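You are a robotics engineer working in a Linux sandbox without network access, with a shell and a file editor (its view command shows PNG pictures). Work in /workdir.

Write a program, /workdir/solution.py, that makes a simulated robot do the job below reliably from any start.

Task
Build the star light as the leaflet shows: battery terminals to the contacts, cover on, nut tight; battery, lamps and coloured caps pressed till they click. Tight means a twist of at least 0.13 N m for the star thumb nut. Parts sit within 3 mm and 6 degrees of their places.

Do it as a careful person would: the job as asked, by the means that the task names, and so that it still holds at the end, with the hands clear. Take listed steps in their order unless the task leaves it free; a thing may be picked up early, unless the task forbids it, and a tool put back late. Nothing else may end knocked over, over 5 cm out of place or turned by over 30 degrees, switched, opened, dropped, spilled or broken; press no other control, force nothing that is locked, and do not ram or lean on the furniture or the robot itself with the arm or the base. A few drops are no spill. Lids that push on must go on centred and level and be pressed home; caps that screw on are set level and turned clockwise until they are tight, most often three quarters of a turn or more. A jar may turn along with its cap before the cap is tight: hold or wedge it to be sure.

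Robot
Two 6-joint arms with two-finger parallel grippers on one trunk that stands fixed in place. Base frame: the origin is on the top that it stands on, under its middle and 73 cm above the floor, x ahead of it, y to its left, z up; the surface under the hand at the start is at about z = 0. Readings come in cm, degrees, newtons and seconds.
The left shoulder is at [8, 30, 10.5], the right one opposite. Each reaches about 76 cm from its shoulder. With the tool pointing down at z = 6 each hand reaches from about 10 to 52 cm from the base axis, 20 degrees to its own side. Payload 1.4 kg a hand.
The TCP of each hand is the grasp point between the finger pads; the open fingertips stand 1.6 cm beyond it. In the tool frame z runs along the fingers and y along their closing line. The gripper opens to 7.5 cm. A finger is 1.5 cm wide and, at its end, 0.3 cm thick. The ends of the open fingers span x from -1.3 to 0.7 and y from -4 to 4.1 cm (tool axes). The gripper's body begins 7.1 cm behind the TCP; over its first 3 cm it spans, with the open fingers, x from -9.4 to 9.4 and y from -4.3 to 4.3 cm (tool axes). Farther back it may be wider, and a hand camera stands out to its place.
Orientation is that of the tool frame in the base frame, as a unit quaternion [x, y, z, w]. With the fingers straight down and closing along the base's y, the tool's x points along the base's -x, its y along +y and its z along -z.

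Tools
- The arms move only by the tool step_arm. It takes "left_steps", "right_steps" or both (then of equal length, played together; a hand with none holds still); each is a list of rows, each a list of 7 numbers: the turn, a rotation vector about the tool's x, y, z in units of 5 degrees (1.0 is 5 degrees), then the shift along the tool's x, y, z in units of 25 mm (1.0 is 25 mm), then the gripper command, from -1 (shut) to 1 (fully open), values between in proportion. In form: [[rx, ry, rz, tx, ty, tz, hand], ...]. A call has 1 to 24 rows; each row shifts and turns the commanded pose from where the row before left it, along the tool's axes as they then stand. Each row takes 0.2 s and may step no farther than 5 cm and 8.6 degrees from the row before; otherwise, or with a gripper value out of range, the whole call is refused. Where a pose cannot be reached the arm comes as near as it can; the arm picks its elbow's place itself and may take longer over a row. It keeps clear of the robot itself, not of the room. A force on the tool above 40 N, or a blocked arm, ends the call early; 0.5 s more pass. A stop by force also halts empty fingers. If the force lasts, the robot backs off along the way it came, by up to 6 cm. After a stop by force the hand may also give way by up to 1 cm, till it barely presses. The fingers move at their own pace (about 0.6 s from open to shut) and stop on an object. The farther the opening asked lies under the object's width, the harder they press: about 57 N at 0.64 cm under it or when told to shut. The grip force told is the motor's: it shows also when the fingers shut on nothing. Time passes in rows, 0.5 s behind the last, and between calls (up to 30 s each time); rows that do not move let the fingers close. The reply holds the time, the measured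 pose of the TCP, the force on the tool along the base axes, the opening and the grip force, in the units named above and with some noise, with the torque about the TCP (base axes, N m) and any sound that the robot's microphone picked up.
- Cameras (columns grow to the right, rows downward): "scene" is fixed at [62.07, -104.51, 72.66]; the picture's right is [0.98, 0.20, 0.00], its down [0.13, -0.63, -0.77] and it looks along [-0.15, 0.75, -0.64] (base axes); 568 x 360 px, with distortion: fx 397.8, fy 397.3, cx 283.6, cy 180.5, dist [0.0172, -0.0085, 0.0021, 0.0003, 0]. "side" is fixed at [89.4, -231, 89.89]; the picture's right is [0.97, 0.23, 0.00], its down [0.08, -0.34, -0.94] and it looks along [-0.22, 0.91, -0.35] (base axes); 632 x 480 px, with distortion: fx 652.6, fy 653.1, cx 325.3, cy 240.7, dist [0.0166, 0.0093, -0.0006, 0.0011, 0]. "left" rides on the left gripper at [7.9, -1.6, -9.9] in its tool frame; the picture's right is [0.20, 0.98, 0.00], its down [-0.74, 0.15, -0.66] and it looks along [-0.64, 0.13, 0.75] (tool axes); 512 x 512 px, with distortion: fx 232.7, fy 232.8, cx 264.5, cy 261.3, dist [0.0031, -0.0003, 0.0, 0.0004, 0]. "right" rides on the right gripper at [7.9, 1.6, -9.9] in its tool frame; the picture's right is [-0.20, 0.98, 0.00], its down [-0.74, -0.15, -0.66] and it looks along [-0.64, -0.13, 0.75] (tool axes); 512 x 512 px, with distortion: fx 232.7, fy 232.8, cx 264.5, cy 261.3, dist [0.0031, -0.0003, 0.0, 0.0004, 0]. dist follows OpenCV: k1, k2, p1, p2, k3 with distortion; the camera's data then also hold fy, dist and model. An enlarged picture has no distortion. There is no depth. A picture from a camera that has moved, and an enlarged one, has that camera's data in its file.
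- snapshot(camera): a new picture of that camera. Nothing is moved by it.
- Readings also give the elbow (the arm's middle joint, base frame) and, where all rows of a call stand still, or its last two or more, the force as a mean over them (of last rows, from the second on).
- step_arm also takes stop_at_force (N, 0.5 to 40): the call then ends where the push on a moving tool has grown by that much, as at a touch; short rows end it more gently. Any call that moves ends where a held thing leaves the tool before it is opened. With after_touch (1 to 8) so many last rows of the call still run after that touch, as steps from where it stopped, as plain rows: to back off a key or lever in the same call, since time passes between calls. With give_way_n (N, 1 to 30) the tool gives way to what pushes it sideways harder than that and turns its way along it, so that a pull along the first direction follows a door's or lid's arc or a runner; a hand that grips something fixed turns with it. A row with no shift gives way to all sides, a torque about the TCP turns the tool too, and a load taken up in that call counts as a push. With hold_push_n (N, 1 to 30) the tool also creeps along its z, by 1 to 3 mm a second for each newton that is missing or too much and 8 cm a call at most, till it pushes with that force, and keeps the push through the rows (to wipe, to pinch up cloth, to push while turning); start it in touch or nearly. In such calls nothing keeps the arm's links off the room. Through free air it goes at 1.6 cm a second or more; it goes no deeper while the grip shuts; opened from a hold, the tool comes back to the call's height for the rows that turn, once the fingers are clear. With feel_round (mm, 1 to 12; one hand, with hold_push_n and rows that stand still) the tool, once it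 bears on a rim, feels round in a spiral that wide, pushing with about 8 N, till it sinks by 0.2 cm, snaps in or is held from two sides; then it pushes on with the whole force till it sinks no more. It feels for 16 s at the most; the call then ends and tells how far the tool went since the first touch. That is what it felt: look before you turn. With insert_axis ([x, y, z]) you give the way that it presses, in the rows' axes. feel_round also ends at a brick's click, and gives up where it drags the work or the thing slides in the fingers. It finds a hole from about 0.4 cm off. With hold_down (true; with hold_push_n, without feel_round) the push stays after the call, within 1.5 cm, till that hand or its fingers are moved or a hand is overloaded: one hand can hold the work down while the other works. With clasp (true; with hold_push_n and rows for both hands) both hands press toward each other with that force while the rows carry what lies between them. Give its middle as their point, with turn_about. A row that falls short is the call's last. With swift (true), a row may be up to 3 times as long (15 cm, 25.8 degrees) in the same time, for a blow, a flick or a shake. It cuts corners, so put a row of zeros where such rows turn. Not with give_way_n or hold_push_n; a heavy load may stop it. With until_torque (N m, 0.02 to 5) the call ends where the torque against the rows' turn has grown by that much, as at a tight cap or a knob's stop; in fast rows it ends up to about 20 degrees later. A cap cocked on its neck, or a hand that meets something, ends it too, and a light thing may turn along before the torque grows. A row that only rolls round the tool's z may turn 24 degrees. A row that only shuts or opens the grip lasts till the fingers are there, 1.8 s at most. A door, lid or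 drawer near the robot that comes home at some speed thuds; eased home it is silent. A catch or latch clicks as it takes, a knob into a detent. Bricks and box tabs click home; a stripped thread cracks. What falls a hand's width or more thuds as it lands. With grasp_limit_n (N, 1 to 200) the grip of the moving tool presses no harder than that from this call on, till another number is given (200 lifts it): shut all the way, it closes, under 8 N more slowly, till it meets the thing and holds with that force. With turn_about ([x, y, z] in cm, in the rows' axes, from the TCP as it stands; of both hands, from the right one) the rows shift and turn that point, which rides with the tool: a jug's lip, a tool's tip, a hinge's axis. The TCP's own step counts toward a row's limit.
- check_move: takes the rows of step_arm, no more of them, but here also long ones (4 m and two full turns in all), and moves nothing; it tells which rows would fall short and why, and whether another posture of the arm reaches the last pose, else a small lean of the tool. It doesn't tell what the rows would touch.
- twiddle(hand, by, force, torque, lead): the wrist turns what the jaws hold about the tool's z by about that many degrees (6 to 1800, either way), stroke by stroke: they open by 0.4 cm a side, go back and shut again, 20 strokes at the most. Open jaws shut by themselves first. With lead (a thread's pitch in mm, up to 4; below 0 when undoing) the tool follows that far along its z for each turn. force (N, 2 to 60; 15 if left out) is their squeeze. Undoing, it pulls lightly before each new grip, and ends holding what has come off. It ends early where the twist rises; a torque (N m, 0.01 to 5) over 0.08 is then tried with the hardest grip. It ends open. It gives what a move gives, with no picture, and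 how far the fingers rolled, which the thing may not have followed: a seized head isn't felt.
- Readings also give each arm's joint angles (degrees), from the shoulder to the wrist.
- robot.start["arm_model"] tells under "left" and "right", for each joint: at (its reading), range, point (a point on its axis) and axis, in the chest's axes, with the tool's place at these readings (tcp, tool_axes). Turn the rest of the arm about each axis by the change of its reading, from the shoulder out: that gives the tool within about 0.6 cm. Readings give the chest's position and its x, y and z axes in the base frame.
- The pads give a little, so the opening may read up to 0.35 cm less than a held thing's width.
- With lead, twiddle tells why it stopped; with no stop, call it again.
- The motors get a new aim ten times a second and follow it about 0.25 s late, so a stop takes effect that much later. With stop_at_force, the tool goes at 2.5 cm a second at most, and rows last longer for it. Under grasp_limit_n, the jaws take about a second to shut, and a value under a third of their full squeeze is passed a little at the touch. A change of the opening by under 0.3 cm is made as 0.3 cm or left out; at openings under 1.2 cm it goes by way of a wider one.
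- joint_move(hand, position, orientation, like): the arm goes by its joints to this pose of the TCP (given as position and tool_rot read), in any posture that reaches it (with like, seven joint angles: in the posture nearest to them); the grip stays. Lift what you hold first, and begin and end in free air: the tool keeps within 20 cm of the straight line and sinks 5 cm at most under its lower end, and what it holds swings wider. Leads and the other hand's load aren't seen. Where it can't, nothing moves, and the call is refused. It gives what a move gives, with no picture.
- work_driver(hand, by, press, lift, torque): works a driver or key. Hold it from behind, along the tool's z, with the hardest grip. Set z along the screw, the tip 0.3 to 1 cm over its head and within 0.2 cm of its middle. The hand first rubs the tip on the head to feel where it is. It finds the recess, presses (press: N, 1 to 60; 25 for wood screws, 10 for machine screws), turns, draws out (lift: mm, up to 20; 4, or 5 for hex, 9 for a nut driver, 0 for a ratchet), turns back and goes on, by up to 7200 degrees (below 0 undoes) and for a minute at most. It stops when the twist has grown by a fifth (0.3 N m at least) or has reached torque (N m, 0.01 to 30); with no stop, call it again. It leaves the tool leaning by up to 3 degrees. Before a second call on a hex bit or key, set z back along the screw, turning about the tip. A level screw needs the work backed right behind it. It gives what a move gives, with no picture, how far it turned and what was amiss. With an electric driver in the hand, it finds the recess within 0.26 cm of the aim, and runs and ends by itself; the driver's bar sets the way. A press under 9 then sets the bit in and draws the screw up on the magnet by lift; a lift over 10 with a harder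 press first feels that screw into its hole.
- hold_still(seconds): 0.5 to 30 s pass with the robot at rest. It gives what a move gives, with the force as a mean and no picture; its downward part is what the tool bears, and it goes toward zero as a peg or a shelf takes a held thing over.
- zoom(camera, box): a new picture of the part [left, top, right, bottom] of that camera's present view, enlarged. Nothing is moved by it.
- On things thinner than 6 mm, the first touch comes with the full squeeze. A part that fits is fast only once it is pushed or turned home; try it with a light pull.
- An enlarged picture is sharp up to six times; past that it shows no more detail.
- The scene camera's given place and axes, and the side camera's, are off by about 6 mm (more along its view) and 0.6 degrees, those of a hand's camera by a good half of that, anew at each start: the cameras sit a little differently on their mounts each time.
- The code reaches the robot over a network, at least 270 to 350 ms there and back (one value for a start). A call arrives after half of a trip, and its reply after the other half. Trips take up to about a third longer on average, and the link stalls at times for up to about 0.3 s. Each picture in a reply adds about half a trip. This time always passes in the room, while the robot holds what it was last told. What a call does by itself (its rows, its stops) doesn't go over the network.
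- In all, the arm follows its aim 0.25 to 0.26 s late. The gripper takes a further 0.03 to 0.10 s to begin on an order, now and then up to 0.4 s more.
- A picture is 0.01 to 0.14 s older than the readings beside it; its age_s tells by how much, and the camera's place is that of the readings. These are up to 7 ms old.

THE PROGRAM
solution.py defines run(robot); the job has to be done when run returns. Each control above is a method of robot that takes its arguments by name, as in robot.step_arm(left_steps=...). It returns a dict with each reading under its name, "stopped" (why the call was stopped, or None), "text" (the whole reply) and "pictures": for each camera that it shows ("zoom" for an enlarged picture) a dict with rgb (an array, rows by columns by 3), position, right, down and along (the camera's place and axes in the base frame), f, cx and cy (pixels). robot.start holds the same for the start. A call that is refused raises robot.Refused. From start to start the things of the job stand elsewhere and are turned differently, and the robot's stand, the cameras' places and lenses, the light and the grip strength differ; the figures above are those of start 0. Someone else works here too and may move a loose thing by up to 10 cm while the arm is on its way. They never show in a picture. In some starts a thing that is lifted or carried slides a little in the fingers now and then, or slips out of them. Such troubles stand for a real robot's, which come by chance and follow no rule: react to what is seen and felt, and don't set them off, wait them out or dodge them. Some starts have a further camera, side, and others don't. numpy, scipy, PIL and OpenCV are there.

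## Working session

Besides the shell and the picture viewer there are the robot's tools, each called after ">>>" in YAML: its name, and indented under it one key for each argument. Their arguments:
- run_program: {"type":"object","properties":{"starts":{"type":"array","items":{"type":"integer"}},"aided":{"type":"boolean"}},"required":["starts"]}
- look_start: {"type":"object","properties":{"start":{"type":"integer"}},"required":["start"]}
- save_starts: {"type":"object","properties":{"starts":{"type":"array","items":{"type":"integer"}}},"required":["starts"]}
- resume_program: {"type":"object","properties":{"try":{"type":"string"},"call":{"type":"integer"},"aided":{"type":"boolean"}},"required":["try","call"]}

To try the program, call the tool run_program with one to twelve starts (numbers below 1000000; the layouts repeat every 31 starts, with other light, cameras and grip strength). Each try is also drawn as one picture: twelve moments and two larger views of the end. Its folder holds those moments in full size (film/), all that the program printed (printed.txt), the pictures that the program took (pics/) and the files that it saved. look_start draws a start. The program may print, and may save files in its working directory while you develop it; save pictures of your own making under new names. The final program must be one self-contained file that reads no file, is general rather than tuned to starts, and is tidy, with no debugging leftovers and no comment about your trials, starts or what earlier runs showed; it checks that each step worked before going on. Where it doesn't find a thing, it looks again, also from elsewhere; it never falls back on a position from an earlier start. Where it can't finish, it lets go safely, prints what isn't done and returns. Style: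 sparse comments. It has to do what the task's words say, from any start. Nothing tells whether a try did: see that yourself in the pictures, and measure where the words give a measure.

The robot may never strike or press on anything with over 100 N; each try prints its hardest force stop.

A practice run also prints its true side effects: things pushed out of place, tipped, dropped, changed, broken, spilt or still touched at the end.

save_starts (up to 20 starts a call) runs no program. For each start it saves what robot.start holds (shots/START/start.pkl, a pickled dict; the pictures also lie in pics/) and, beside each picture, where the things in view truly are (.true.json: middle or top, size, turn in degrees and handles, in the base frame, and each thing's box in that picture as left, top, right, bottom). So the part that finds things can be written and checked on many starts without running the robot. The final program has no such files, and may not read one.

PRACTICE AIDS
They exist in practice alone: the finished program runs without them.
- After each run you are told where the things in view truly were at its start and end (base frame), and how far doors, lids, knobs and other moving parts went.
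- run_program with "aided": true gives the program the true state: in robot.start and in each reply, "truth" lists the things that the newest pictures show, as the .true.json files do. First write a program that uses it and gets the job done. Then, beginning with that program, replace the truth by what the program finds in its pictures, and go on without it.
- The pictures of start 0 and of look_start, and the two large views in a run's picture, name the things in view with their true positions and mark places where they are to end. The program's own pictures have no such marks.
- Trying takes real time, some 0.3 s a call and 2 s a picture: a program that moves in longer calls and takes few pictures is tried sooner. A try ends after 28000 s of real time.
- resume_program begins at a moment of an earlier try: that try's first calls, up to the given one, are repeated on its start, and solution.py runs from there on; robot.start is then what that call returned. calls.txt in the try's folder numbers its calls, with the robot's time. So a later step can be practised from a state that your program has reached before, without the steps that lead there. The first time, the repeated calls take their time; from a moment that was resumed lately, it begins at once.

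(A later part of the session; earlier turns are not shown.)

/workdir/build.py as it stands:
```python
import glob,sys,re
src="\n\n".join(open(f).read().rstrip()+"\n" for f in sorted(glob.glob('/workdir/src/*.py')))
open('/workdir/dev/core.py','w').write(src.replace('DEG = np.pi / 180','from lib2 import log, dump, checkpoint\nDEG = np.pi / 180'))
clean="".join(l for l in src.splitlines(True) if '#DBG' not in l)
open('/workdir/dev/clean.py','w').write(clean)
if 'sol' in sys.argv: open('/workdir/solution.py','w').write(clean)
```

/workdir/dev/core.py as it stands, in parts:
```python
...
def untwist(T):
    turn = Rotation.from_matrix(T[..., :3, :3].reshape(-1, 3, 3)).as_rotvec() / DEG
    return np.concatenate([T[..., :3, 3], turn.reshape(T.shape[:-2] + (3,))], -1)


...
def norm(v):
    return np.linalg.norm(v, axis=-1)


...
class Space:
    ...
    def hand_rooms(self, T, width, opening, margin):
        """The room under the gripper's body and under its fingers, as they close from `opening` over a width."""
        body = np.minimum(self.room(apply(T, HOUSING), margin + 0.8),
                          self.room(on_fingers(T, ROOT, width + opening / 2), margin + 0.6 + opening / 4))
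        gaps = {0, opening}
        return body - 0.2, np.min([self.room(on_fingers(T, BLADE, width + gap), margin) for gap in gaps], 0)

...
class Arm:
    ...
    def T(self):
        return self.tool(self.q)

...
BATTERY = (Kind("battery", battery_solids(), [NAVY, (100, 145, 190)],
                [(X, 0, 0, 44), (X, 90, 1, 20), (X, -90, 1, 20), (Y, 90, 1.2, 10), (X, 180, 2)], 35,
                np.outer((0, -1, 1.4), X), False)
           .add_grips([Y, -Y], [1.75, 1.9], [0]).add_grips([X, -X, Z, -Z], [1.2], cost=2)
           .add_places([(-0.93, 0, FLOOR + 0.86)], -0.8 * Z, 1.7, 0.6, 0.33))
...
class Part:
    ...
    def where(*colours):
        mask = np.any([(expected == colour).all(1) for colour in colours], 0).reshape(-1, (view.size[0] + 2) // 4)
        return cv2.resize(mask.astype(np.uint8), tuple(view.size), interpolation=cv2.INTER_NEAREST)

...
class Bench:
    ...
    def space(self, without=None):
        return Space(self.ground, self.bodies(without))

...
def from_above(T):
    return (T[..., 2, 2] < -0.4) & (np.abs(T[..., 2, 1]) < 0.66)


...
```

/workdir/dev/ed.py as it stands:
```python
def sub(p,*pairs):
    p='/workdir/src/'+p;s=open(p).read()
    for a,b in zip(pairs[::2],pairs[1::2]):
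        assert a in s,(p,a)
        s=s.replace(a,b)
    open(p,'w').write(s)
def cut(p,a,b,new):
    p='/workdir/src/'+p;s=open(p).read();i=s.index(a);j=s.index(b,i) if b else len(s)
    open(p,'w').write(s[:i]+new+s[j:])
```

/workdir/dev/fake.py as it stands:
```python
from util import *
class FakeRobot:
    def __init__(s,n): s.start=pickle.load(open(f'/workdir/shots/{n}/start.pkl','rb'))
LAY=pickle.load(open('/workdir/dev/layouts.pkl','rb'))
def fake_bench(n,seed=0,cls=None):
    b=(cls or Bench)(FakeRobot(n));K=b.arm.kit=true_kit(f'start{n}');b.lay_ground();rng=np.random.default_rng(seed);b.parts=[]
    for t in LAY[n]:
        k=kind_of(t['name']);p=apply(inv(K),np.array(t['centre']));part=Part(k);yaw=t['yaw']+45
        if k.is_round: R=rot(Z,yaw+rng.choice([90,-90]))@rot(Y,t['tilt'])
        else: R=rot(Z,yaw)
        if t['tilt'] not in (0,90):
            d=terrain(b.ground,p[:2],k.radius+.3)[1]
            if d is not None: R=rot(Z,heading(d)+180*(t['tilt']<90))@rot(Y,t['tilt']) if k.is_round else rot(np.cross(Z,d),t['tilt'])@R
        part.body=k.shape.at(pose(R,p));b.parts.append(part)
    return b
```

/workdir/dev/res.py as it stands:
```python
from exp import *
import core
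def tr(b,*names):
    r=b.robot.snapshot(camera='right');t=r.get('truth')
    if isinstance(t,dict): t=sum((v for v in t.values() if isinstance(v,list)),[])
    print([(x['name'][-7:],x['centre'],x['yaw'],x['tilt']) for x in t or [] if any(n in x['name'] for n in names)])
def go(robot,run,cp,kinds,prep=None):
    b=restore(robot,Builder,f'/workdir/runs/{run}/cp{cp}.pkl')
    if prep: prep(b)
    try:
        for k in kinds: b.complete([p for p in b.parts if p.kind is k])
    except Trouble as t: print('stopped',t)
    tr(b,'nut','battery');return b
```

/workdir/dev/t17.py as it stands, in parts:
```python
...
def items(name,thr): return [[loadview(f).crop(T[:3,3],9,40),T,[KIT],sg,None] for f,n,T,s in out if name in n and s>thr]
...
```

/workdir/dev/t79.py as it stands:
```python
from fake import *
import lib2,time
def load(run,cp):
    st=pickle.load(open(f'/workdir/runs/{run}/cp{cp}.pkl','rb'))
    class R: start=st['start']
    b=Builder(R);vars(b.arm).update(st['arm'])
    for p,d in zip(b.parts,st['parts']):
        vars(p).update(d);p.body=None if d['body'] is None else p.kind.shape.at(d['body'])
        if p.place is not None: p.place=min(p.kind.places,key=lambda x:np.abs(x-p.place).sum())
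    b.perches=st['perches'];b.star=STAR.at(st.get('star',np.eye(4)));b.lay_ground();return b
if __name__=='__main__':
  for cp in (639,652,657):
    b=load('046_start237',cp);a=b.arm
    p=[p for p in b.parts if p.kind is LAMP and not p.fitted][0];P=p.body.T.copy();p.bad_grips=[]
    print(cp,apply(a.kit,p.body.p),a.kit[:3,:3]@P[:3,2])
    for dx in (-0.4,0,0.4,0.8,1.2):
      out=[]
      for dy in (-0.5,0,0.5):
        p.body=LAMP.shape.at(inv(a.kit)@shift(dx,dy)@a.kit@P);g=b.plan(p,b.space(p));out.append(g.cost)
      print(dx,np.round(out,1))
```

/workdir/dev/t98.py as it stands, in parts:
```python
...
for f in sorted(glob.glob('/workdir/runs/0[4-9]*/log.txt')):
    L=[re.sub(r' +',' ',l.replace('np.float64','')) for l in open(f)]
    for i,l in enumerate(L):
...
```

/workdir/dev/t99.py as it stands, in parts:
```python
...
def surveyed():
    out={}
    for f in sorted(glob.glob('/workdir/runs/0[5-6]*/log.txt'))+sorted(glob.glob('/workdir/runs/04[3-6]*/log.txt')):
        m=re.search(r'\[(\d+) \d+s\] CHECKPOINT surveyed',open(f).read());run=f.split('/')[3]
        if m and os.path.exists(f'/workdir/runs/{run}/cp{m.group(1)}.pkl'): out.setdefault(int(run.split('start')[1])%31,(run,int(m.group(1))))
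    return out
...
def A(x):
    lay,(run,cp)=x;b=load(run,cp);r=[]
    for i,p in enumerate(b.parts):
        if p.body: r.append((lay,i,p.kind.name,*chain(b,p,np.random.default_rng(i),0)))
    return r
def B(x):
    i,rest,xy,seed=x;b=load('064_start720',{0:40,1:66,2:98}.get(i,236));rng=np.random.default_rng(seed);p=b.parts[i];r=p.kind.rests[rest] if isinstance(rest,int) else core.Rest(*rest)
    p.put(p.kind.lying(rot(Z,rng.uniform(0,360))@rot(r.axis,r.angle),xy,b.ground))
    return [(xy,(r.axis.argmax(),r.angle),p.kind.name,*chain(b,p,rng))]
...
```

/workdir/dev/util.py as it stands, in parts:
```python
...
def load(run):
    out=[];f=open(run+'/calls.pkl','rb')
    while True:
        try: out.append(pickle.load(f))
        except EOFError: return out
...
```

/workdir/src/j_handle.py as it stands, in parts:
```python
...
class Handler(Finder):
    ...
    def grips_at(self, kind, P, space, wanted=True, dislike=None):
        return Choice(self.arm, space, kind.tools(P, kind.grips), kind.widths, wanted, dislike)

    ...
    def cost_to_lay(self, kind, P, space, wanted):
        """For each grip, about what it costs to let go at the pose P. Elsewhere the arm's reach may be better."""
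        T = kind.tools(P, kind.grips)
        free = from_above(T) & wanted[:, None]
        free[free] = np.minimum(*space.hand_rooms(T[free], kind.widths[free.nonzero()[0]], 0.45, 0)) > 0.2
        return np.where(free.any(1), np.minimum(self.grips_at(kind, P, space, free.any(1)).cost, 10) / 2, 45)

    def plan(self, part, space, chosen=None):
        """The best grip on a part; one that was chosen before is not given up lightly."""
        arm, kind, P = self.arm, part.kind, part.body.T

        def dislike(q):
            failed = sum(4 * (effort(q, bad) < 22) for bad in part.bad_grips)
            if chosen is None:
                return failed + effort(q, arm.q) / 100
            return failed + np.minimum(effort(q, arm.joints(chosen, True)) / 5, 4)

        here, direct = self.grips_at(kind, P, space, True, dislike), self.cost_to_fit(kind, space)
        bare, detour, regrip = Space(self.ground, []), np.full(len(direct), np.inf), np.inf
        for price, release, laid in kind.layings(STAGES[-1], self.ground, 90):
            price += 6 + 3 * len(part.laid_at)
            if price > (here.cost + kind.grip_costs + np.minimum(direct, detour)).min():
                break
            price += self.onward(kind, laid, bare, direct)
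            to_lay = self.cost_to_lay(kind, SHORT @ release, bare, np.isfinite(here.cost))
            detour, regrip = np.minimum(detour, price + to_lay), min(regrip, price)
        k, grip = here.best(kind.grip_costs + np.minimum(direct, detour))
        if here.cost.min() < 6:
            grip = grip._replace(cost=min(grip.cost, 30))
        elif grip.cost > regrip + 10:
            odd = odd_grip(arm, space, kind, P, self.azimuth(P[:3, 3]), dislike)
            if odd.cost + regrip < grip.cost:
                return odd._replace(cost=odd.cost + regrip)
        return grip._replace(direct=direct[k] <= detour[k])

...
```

>>> resume_program:
  try: "068_start744"
  call: 382
  aided: true

```text
start 744: the program ran to its end; ended at 1131 s after 148 calls; force stops 0; side effects: none; picture: runs/070_start744/film.png
truly, at the start (base frame, cm): star battery cover middle [17.3, -11.6, 2.1], turned -49.0 degrees; block battery middle [11.7, -1.4, 1.8], turned 172.0 degrees; star thumb nut middle [27.4, 8.8, 1.6], turned 165.0 degrees; push-in lamp middle [25.6, 4.4, 1.7], turned -118.0 degrees; red lamp cap middle [60.3, -46.2, 2.8], turned -68.0 degrees; push-in lamp middle [20.9, 7.4, 1.7], turned -173.0 degrees; green lamp cap middle [72.0, -33.8, 2.8], turned 165.0 degrees; push-in lamp middle [15.9, 6.1, 0.8], turned -105.0 degrees; yellow lamp cap middle [62.6, -58.0, 1.9], turned 76.0 degrees; push-in lamp middle [21.9, 2.8, 1.7], turned -26.0 degrees; blue lamp cap middle [48.4, -44.5, 2.8], turned 5.0 degrees; push-in lamp middle [40.8, 7.4, 1.7], turned 104.0 degrees; pink lamp cap middle [64.6, -35.6, 2.8], turned 45.0 degrees; kraft party bag middle [46.0, 20.4, 6.0]; favour jar lid middle [57.6, 8.1, 8.1], turned 135.0 degrees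; favour jar middle [57.6, 8.1, 4.3], turned 135.0 degrees
truly, at the end (base frame, cm): star battery cover middle [40.7, -22.6, 3.6], turned -131.0 degrees; star thumb nut middle [38.8, -24.8, 5.5], turned -141.0 degrees; push-in lamp middle [25.6, 4.4, 1.7], turned -118.0 degrees; red lamp cap middle [60.4, -46.2, 2.8], turned -68.0 degrees; push-in lamp middle [20.9, 7.4, 1.7], turned -173.0 degrees; green lamp cap middle [72.0, -33.8, 2.8], turned 165.0 degrees; push-in lamp middle [15.9, 6.1, 0.8], turned -105.0 degrees; yellow lamp cap middle [62.6, -58.0, 1.9], turned 76.0 degrees; push-in lamp middle [18.9, -2.1, 1.7], turned -38.0 degrees; blue lamp cap middle [48.5, -44.5, 2.8], turned 5.0 degrees; push-in lamp middle [40.8, 7.4, 1.7], turned 104.0 degrees; pink lamp cap middle [64.6, -35.6, 2.8], turned 45.0 degrees; star light case middle [41.8, -23.7, 3.3], turned -131.0 degrees; star light kit board middle [43.4, -17.5, 1.1], turned -45.0 degrees; favour box middle [10.5, 58.2, 3.3], turned 50.0 degrees; favour box middle [4.2, 51.6, 3.3], turned 42.0 degrees
Setback: the star was not seen.
[('y cover', [40.7, -22.6, 3.6], -131.0, 0), ('umb nut', [38.8, -24.8, 5.5], -141.0, 0)]
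```

```bash
cd /workdir; grep "turns" runs/070_start744/log.txt; grep -c "  stroke" runs/070_start744/log.txt; cd dev; export OMP_NUM_THREADS=1 OPENBLAS_NUM_THREADS=1; time python3 t99.py new B; cat > t100.py <<'E'
import pickle,collections,sys
R=pickle.load(open(f'/tmp/chain_{sys.argv[1]}B.pkl','rb'));D=collections.defaultdict(list)
for r in R: D[r[2],int(r[1][0]),r[1][1]].append(r[3])
for k,v in D.items(): print(k,v)
for r in R:
    if r[3] not in (1,) and not (r[1][1]==180 and r[3]==2): print(r[2],r[0],int(r[1][0]),r[1][1],r[6])
E
python3 t100.py new
```

```text
[392 828s]   turns [1.17 0.95 1.37 1.1  1.73]
11
('battery', 0, 90) [1, 1, 4, 1, 1, 1, 1]
('battery', 0, -90) [1, 1, 1, 1, 1, 2, 1]
('battery', 1, 90) [1, 1, 4, 1, 1, 2, 1]
('battery', 0, 180) [4, 2, 3, 2, 2, 3, 4]
('cover', 0, 90) [1, 1, 2, 1, 1, 1, 1]
('cover', 1, 90) [1, 1, 2, 1, 1, 1, 1]
('cover', 1, -90) [1, 1, 1, 1, 1, 1, 1]
('cover', 0, 180) [2, 2, 2, 3, 2, 2, 2]
('nut', 1, 90) [1, 1, 1, 1, 1, 1, 1]
('nut', 1, 180) [2, 2, 2, 2, 2, 2, 2]
('red cap', 1, 180) [1, 1, 1, 1, 1, 1, 1]
battery (22, 2) 0 90 c20/t22 >26,-3 [010] c30/t30 >26,-3 [010] c30/t30 >0,-22 [010] c23/t30 >0,-22 [001] c1/t0
battery (-38, 4) 0 -90 c26/t12 >-22,3 [0-10] c17/t45 >-22,3 [001] c1/t0
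battery (22, 2) 1 90 c16/t26 >26,-3 [-100] c30/t45 >26,-3 [-100] c30/t30 >0,-22 [-100] c17/t40 >0,-22 [001] c1/t0
battery (-38, 4) 1 90 c17/t0 >-22,3 [-100] c13/t50 >-22,3 [001] c1/t0
battery (-20, -6) 0 180 c30/t0 >-22,3 [00-1] c30/t30 >-22,3 [00-1] c30/t45 >-25,-3 [0-10] c24/t15 >-16,-2 [001] c1/t0
battery (22, 2) 0 180 c20/t25 >0,-22 [00-1] c30/t30 >-0,-22 [010] c21/t15 >-22,3 [001] c1/t0
battery (-38, 4) 0 180 c23/t10 >-22,3 [00-1] c30/t30 >-0,-22 [0-10] c21/t30 >-0,-22 [001] c1/t0
battery (28, -20) 0 180 c30/t30 >26,-3 [0-10] c30/t30 >26,-3 [0-10] c30/t30 >0,-22 [0-10] c23/t30 >-0,-22 [001] c1/t0
cover (22, 2) 0 90 c21/t34 >26,-3 [010] c21/t45 >-0,-22 [001] c1/t0
cover (22, 2) 1 90 c30/t30 >26,-3 [-100] c21/t45 >-0,-22 [001] c1/t0
cover (-2, -12) 0 180 c24/t17 >-0,-21 [00-1] c30/t45 >-0,-22 [-100] c18/t30 >-22,3 [001] c1/t0
real	7m21.615s
user	14m20.221s
sys	0m5.505s
```

```bash
cd /workdir/dev; export OMP_NUM_THREADS=1 OPENBLAS_NUM_THREADS=1; nohup python3 t99.py new A > /tmp/newA.txt 2>&1 & cd /workdir; grep  "CHECKP\|DROP" runs/068_start753/log.txt | cut -c1-70 | head -9;  grep  "CHECKP\|DROP" runs/068_start757/log.txt | cut -c1-70 | head -14; cat > solution.py <<'E'
import sys; sys.path.insert(0,'/workdir/dev')
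from res import *
def run(robot): go(robot,'068_start753',128,[BATTERY])
E
```

```text
[74 214s] CHECKPOINT surveyed
[93 253s] CHECKPOINT []
[104 314s] CHECKPOINT []
[114 330s] DROP battery 0.06
[128 348s] CHECKPOINT []
[143 399s] CHECKPOINT []
[158 430s] CHECKPOINT []
[173 460s] CHECKPOINT []
[183 491s] CHECKPOINT []
[46 165s] CHECKPOINT surveyed
[59 193s] CHECKPOINT []
[70 211s] DROP battery 0.0
[87 236s] CHECKPOINT []
[97 275s] CHECKPOINT []
[112 294s] CHECKPOINT ['battery']
[124 314s] CHECKPOINT ['battery']
[135 332s] DROP cover 0.0
[150 352s] CHECKPOINT ['battery']
[165 405s] CHECKPOINT ['battery']
[185 443s] CHECKPOINT ['battery']
[201 472s] CHECKPOINT ['battery']
[218 503s] CHECKPOINT ['battery']
[236 536s] CHECKPOINT ['battery']
```

>>> resume_program:
  try: "068_start753"
  call: 128
  aided: true

```text
start 753: the program ran to its end; ended at 566 s after 95 calls; force stops 0; side effects: none; picture: runs/071_start753/film.png
truly, at the start (base frame, cm): star battery cover middle [25.8, -2.6, 2.1], turned -137.0 degrees; block battery middle [25.4, 10.1, 1.8], turned 120.0 degrees; star thumb nut middle [32.8, 14.7, 1.6], turned -49.0 degrees; push-in lamp middle [43.7, 8.9, 0.8], turned 30.0 degrees; red lamp cap middle [50.1, -44.4, 2.8], turned -53.0 degrees; push-in lamp middle [34.9, 2.2, 1.7], turned -72.0 degrees; green lamp cap middle [72.8, -33.5, 2.8], turned 110.0 degrees; push-in lamp middle [11.1, -6.9, 1.7], turned -66.0 degrees; yellow lamp cap middle [64.5, -37.9, 2.8], turned -164.0 degrees; push-in lamp middle [16.1, -10.0, 1.7], turned -162.0 degrees; blue lamp cap middle [58.0, -33.9, 2.8], turned 35.0 degrees; push-in lamp middle [20.4, 6.9, 1.7], turned 21.0 degrees; pink lamp cap middle [67.0, -55.3, 1.9], turned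 96.0 degrees; kraft party bag middle [45.5, 22.2, 5.9]; favour jar lid middle [57.6, 8.1, 8.1], turned 135.0 degrees; favour jar middle [57.6, 8.1, 4.3], turned 135.0 degrees
truly, at the end (base frame, cm): star battery cover middle [25.8, -2.6, 2.1], turned -137.0 degrees; block battery middle [41.9, -17.7, 3.4], turned -45.0 degrees; star thumb nut middle [32.8, 14.7, 1.6], turned -49.0 degrees; push-in lamp middle [43.7, 8.9, 0.8], turned 30.0 degrees; red lamp cap middle [50.1, -44.4, 2.8], turned -53.0 degrees; push-in lamp middle [34.9, 2.1, 1.7], turned -109.0 degrees; green lamp cap middle [72.8, -33.5, 2.8], turned 110.0 degrees; push-in lamp middle [11.2, -7.0, 1.7], turned -62.0 degrees; yellow lamp cap middle [64.5, -37.9, 2.8], turned -164.0 degrees; push-in lamp middle [16.1, -10.1, 1.7], turned -110.0 degrees; blue lamp cap middle [58.0, -33.9, 2.8], turned 35.0 degrees; push-in lamp middle [20.5, 6.9, 1.7], turned 16.0 degrees; pink lamp cap middle [67.0, -55.3, 1.9], turned 96.0 degrees; star light case middle [43.6, -17.2, 3.3], turned -45.0 degrees; star light kit board middle [43.3, -17.5, 1.1], turned -45.0 degrees; favour box middle [10.5, 58.1, 3.3], turned 50.0 degrees
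[('y cover', [25.8, -2.6, 2.1], -137.0, 0), ('battery', [41.9, -17.7, 3.4], -45.0, 0), ('umb nut', [32.8, 14.7, 1.6], -49.0, 0)]
```

```bash
cd /workdir; grep "plan\|set down\|TROUBLE\|closed\|snap" runs/071_start753/log.txt | sed 's/np.float64//g; s/  */ /g' | cut -c1-150; ls /tmp/chain*; cat > dev/t101.py <<'E'
from t79 import *
O,N=(pickle.load(open(f'/tmp/chain_{t}A.pkl','rb')) for t in ('old','new'))
same=0
for o,n in zip(O,N):
    assert o[:3]==n[:3]
    d=0 if o[5] is None or n[5] is None else norm(untwist(inv(o[5])@n[5]))
    if o[3]==n[3] and d<0.5 and abs(o[4]-n[4])<0.5 and o[6]==n[6]: same+=1
    else: print(o[0],o[2],'|',o[3],o[6],'||',n[3],n[6],'| d',round(d))
print(same,len(O))
E
cd dev; ls /tmp/chain_newA.pkl && python3 t101.py | cut -c1-200
```

```text
[132 358s] plan battery 30 open 4.21 width 2.61 False tool z [ 0.22 -0.06 -0.97] y [ 0.25 0.97 -0. ] [-0.23 0.09 0.17 2.96 -1.95 0.78]
[140 371s] closed 2.49 2.61 33.0 [0.13 0.01 0.11]
[141 373s] set down battery 39.3 [ 0. -22. 0.86] [ 0. 0. -1.] [ 0.13 -0.22 -0.97] [ 0. 0. -1.]
[150 403s] plan battery 30 open 4.21 width 2.61 False tool z [-0.26 0.43 -0.87] y [ 0.87 0.49 -0.02] [ 0.16 -0.03 0.17 0.79 0.01 1.25]
[158 423s] closed 2.52 2.61 31.4 [-0.2 -0.04 0.04]
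[159 425s] set down battery 33.8 [ 0. -22. 2.39] [-1. 0. 0.] [ 0.14 0.81 -0.58] [-1. -0. -0.09]
[170 461s] plan battery 21.4 open 6.38 width 4.78 False tool z [-0.03 -0.26 -0.97] y [-0.99 0.17 -0.02] [-1.27 -1.16 1.33 0.98 -0.07 -0.23]
[174 472s] plan battery 20.3 open 6.38 width 4.78 False tool z [-0.04 -0.25 -0.97] y [-0.98 0.17 -0. ] [-0.06 0.04 -0.02 -0.73 -0.02 0.25]
[180 488s] closed 2.55 4.78 33.6 [-0.06 -0. -0.1 ]
[181 490s] set down battery 7.0 [ 8. -21. 0.86] [0. 0. 1.] [-0.09 0.51 -0.86] [0.69 0. 0.72]
[193 502s] plan battery 2.6 open 4.21 width 2.61 True tool z [ 0. -0. -1.] y [-0.99 -0.11 -0. ] [2.36 0.32 0.08 0.25 0.13 3.87]
[197 524s] plan battery 1.7 open 4.21 width 2.61 True tool z [ 0.02 -0. -1. ] y [-1. -0.09 -0.02] [-0.02 -0.04 0.05 0.97 0.19 1.07]
[202 537s] closed 2.52 2.61 31.3 [ 0.05 -0.01 0.01]
[219 562s] SOUND heard snap
/tmp/chain_newA.pkl
/tmp/chain_newB.pkl
/tmp/chain_oldA.pkl
/tmp/chain_oldB.pkl
/tmp/chain_newA.pkl
0 battery | -1 c39/t19 >-19,-5 [00-1] c40/t15 >-19,-5 [00-1] c43/t15 >-19,-5 [00-1] c46/t15 || 3 c30/t19 >-19,-5 [00-1] c30/t45 >-19,-5 [010] c21/t15 >19,-5 [001] c2/t0 | d 0
22 battery | -1 c20/t9 >16,-2 [00-1] c41/t15 >16,-2 [00-1] c43/t15 >16,-2 [00-1] c46/t15 || 3 c20/t9 >16,-2 [00-1] c30/t45 >0,-22 [-100] c18/t15 >0,-22 [001] c1/t0 | d 0
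29 lamp | 2 c22/t36 ~ >-22,-10 [-100] c12/t15 >-22,-10 [-100] c2/t45 || 2 c30/t45 ~ >-22,-10 [-100] c12/t15 >-19,-5 [-100] c2/t45 | d 28
30 battery | -1 c37/t15 >-19,-5 [00-1] c40/t15 >-19,-5 [00-1] c43/t15 >-19,-5 [00-1] c46/t15 || 3 c30/t15 >-19,-5 [00-1] c30/t45 >-22,-10 [-100] c18/t15 >-19,-5 [001] c0/t0 | d 0
373 377
```

```bash
cd /workdir; python3 - <<'E'
import sys; sys.path.insert(0,'/workdir/dev')
from ed import *
cut('j_handle.py','        free = from_above(T) & wanted','    def plan(self','''        free = from_above(T) & wanted[:, None]
        hopeless = ~free.any(1)
        free[free] = np.minimum(*space.hand_rooms(T[free], kind.widths[free.nonzero()[0]], 0.45, 0)) > 0.2
        cost = np.minimum(self.grips_at(kind, P, space, free.any(1)).cost, 10) / 2
        return np.where(free.any(1), cost, 20 + 25 * hopeless)

''')
E
python3 build.py; cd dev; python3 - <<'E'
from t99 import *
S=surveyed()
for l in (0,22,30,29): print(l,S[l])
for r in A((29,S[29])): print(r[2],r[6])
E
cd ..; grep -H "confirm battery" runs/0[4-6]*/log.txt | grep -v "^runs/068\|^runs/071\|^runs/057" | sed 's/np.float64//g; s/  */ /g' | awk '{ if ($5+0.07<$6) print }' | cut -c1-170
```

```text
0 ('055_start620', 39)
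22 ('057_start704', 68)
30 ('054_start247', 50)
29 ('057_start711', 42)
battery c2/t1
cover c2/t1
nut c1/t0
lamp c10/t0 >-19,-5 [-100] c4/t45
lamp c5/t44
lamp c3/t44
lamp c5/t37
lamp c30/t36 ~ >-22,-10 [-100] c12/t15 >-19,-5 [-100] c2/t45
red cap c5/t51
green cap c18/t50 >19,-5 [-100] c2/t50
yellow cap c12/t14 >19,-5 [-100] c2/t45
blue cap c8/t44
pink cap c23/t57 >19,-5 [001] c0/t15
runs/043_start117/log.txt:[45 106s] confirm battery 0.23 0.59 [ 1.57 0.04 -0.03 1.15 -0.1 -179.63] [-23.16 -5.8 1.72] [-0.01 0.01 1. ]
runs/044_start124/log.txt:[45 116s] confirm battery 0.14 0.82 [ 1.99 -0.15 -0.15 -16.29 -131.99 92.78] [-33.53 -9.65 1.48] [-0.02 -0. 1. ]
runs/044_start125/log.txt:[46 91s] confirm battery 0.28 0.44 [ 1.56 1.21 0.01 126.75 -127.59 0.4 ] [-29.58 -9.5 1.77] [ 0. -0. -1.]
runs/044_start125/log.txt:[53 103s] confirm battery 0.4 0.75 [ 0.88 -0.42 0.08 127.04 127.24 -0.69] [-28.66 -9.18 1.69] [0.01 0. 1. ]
runs/044_start126/log.txt:[49 112s] confirm battery 0.44 0.71 [ 1.51 0.15 0.05 -1.3 179.61 -1.42] [-20.38 -1.97 1.71] [0.01 0.02 1. ]
runs/044_start133/log.txt:[59 143s] confirm battery 0.56 0.7 [ -1.6 -1.21 0.31 67.19 116.57 75.28] [-32.19 8.35 1.36] [0.01 0.02 1. ]
runs/044_start135/log.txt:[51 117s] confirm battery 0.05 0.14 [-0.04 -0.05 -0.02 0.09 -0.16 -0.5 ] [-34.79 0.36 1.26] [ 0.18 -0.25 0.95]
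runs/046_start231/log.txt:[48 125s] confirm battery 0.34 0.42 [ 0.86 -0.25 0.01 0.05 -0.9 -179.23] [-23.25 -11.59 1.75] [ 0. -0.01 -1. ]
runs/046_start231/log.txt:[49 125s] confirm battery 0.5 0.71 [ -0.97 0.02 0.01 179.24 -1.54 0.49] [-22.33 -11.92 1.72] [-0. 0.01 1. ]
runs/046_start233/log.txt:[107 249s] confirm battery 0.43 0.51 [ 0.15 0.08 0.01 0.38 -0.04 0.35] [-18.85 -5.08 1.75] [-0. -0.01 -1. ]
runs/046_start233/log.txt:[177 401s] confirm battery 0.41 0.5 [ 0. 0. 0.02 0.7 -0.15 -0.3 ] [-19. -5. 1.75] [-0. -0.01 -1. ]
runs/046_start234/log.txt:[47 140s] confirm battery 0.29 0.78 [ 1.3 -0.69 -0.39 10.5 102.85 147.19] [-30.11 -13.98 1.69] [-0.06 -0.03 1. ]
runs/046_start247/log.txt:[53 159s] confirm battery 0.34 0.64 [ 1.87 -0.05 0.02 0.63 179.42 -0.04] [-21.19 7.15 1.74] [ 0.01 -0. 1. ]
runs/046_start247/log.txt:[85 232s] confirm battery 0.37 0.5 [ 0.28 0.05 0.01 -0.01 -0.06 0.83] [-18.76 -5.14 1.75] [-0. 0. -1.]
runs/046_start247/log.txt:[120 307s] confirm battery 0.39 0.49 [ 0.05 0.08 0.01 0.58 -0.03 0.25] [-18.98 -5.09 1.75] [-0. -0.01 -1. ]
runs/046_start247/log.txt:[175 426s] confirm battery 0.4 0.49 [-0.11 0.07 0.01 0.63 -0.03 -0.71] [-19.12 -5.03 1.75] [-0. -0.01 -1. ]
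runs/046_start247/log.txt:[231 544s] confirm battery 0.41 0.49 [ 0.05 0.14 0.01 0.6 -0.03 0.22] [-19. -5.15 1.75] [-0. -0.01 -1. ]
runs/046_start247/log.txt:[269 626s] confirm battery 0.39 0.49 [-0.07 0.08 0.01 0.48 -0.01 -0.78] [-19.1 -5.05 1.75] [-0. -0.01 -1. ]
runs/046_start247/log.txt:[344 782s] confirm battery 0.42 0.52 [-0.23 -0. 0.02 0.24 -0.03 0.69] [-19.21 -4.92 1.75] [-0. -0. -1.]
runs/046_start247/log.txt:[362 819s] confirm battery 0.42 0.5 [ 0.1 -0.01 0.01 0.35 -0.03 1.03] [-18.91 -5.03 1.75] [-0. -0.01 -1. ]
runs/046_start247/log.txt:[417 932s] confirm battery 0.41 0.49 [ 0.05 0.03 0.01 0.29 -0.03 0.11] [-18.96 -5.05 1.76] [-0. -0.01 -1. ]
runs/052_start144/log.txt:[57 190s] confirm battery 0.25 0.75 [ -2.29 0.63 0.79 -92.04 40.49 -14.12] [-34.63 4.87 1.65] [0.35 0.08 0.94]
runs/052_start392/log.txt:[61 181s] confirm battery 0.15 0.75 [ -2.99 0.4 0.83 -92.99 36.28 -9.48] [-34.63 4.9 1.37] [0.29 0.02 0.96]
runs/052_start423/log.txt:[68 232s] confirm battery 0.42 0.64 [ -2.66 0.68 0.81 -93.41 42.26 -15.24] [-34.87 4.89 1.39] [0.32 0.05 0.95]
runs/053_start144/log.txt:[44 124s] confirm battery 0.2 0.72 [ -0.06 1.18 0.1 91.56 -29.93 -30.33] [-35.2 5.23 1.17] [0.28 0.04 0.96]
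runs/053_start423/log.txt:[48 137s] confirm battery 0.41 0.68 [ -2.94 0.88 0.74 -92.53 43.35 -15.55] [-35.17 5.12 1.32] [0.3 0.05 0.95]
runs/054_start247/log.txt:[56 153s] confirm battery 0.4 0.65 [ 1.78 -0.17 0.04 -0.07 179.77 -0.07] [-21.24 7.3 1.72] [ 0. -0. 1.]
runs/054_start507/log.txt:[48 126s] confirm battery 0.04 0.14 [ 0.03 -0.06 0.02 0.06 0.15 0.36] [-34.79 0.58 1.21] [ 0.15 -0.28 0.95]
runs/054_start513/log.txt:[87 219s] confirm battery 0.5 0.6 [ 0.09 -0.24 -0.37 -0.27 1.21 0.24] [11.91 -2.86 1.94] [ 0. 1. -0.01]
runs/054_start516/log.txt:[62 162s] confirm battery 0.44 0.55 [ -0.06 -0.02 0.04 -179.25 0.21 0.45] [19.01 -4.94 1.73] [0.01 0.01 1. ]
runs/055_start620/log.txt:[43 132s] confirm battery 0.28 0.78 [ 2.27 -0.05 -0.06 0.29 178.95 -13.59] [-33.61 -9.46 1.37] [ 0.02 -0.03 1. ]
runs/055_start630/log.txt:[90 236s] confirm battery 0.52 0.85 [ -0.21 -0.2 0.29 -179.2 5.67 -14.1 ] [-34.24 -3.92 1.14] [ 0.38 -0.02 0.93]
runs/055_start632/log.txt:[53 140s] confirm battery 0.19 0.62 [ 1.4 0.63 -0.03 0.3 0.46 -90.79] [-22.09 -6.41 1.72] [-0.01 -0. 1. ]
runs/064_start733/log.txt:[44 134s] confirm battery 0.22 0.77 [ 0.13 -2.49 1.11 -111.89 -30.09 51.98] [-35.11 5.19 1.32] [0.27 0.04 0.96]
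```

```bash
cd /workdir && ls && wc -l src/*.py && cat dev/wrap_full.py && cat solution.py
```

```text
L
__pycache__
build.py
dev
keep
m.png
m2.png
mont.py
pics
runs
shots
solution.py
src
start0
tab.py
view
   145 src/a_geometry.py
   144 src/b_models.py
   296 src/c_vision.py
    87 src/d_space.py
   241 src/e_arm.py
   268 src/f_parts.py
   134 src/g_bench.py
    61 src/h_plan.py
   112 src/i_find.py
   297 src/j_handle.py
   311 src/k_fit.py
   128 src/l_job.py
  2224 total
import sys; sys.path.insert(0,'/workdir/dev')
from exp import *
import core
def run(robot):
    core.run(Rec(robot))
import sys; sys.path.insert(0,'/workdir/dev')
from res import *
def run(robot): go(robot,'068_start753',128,[BATTERY])
```

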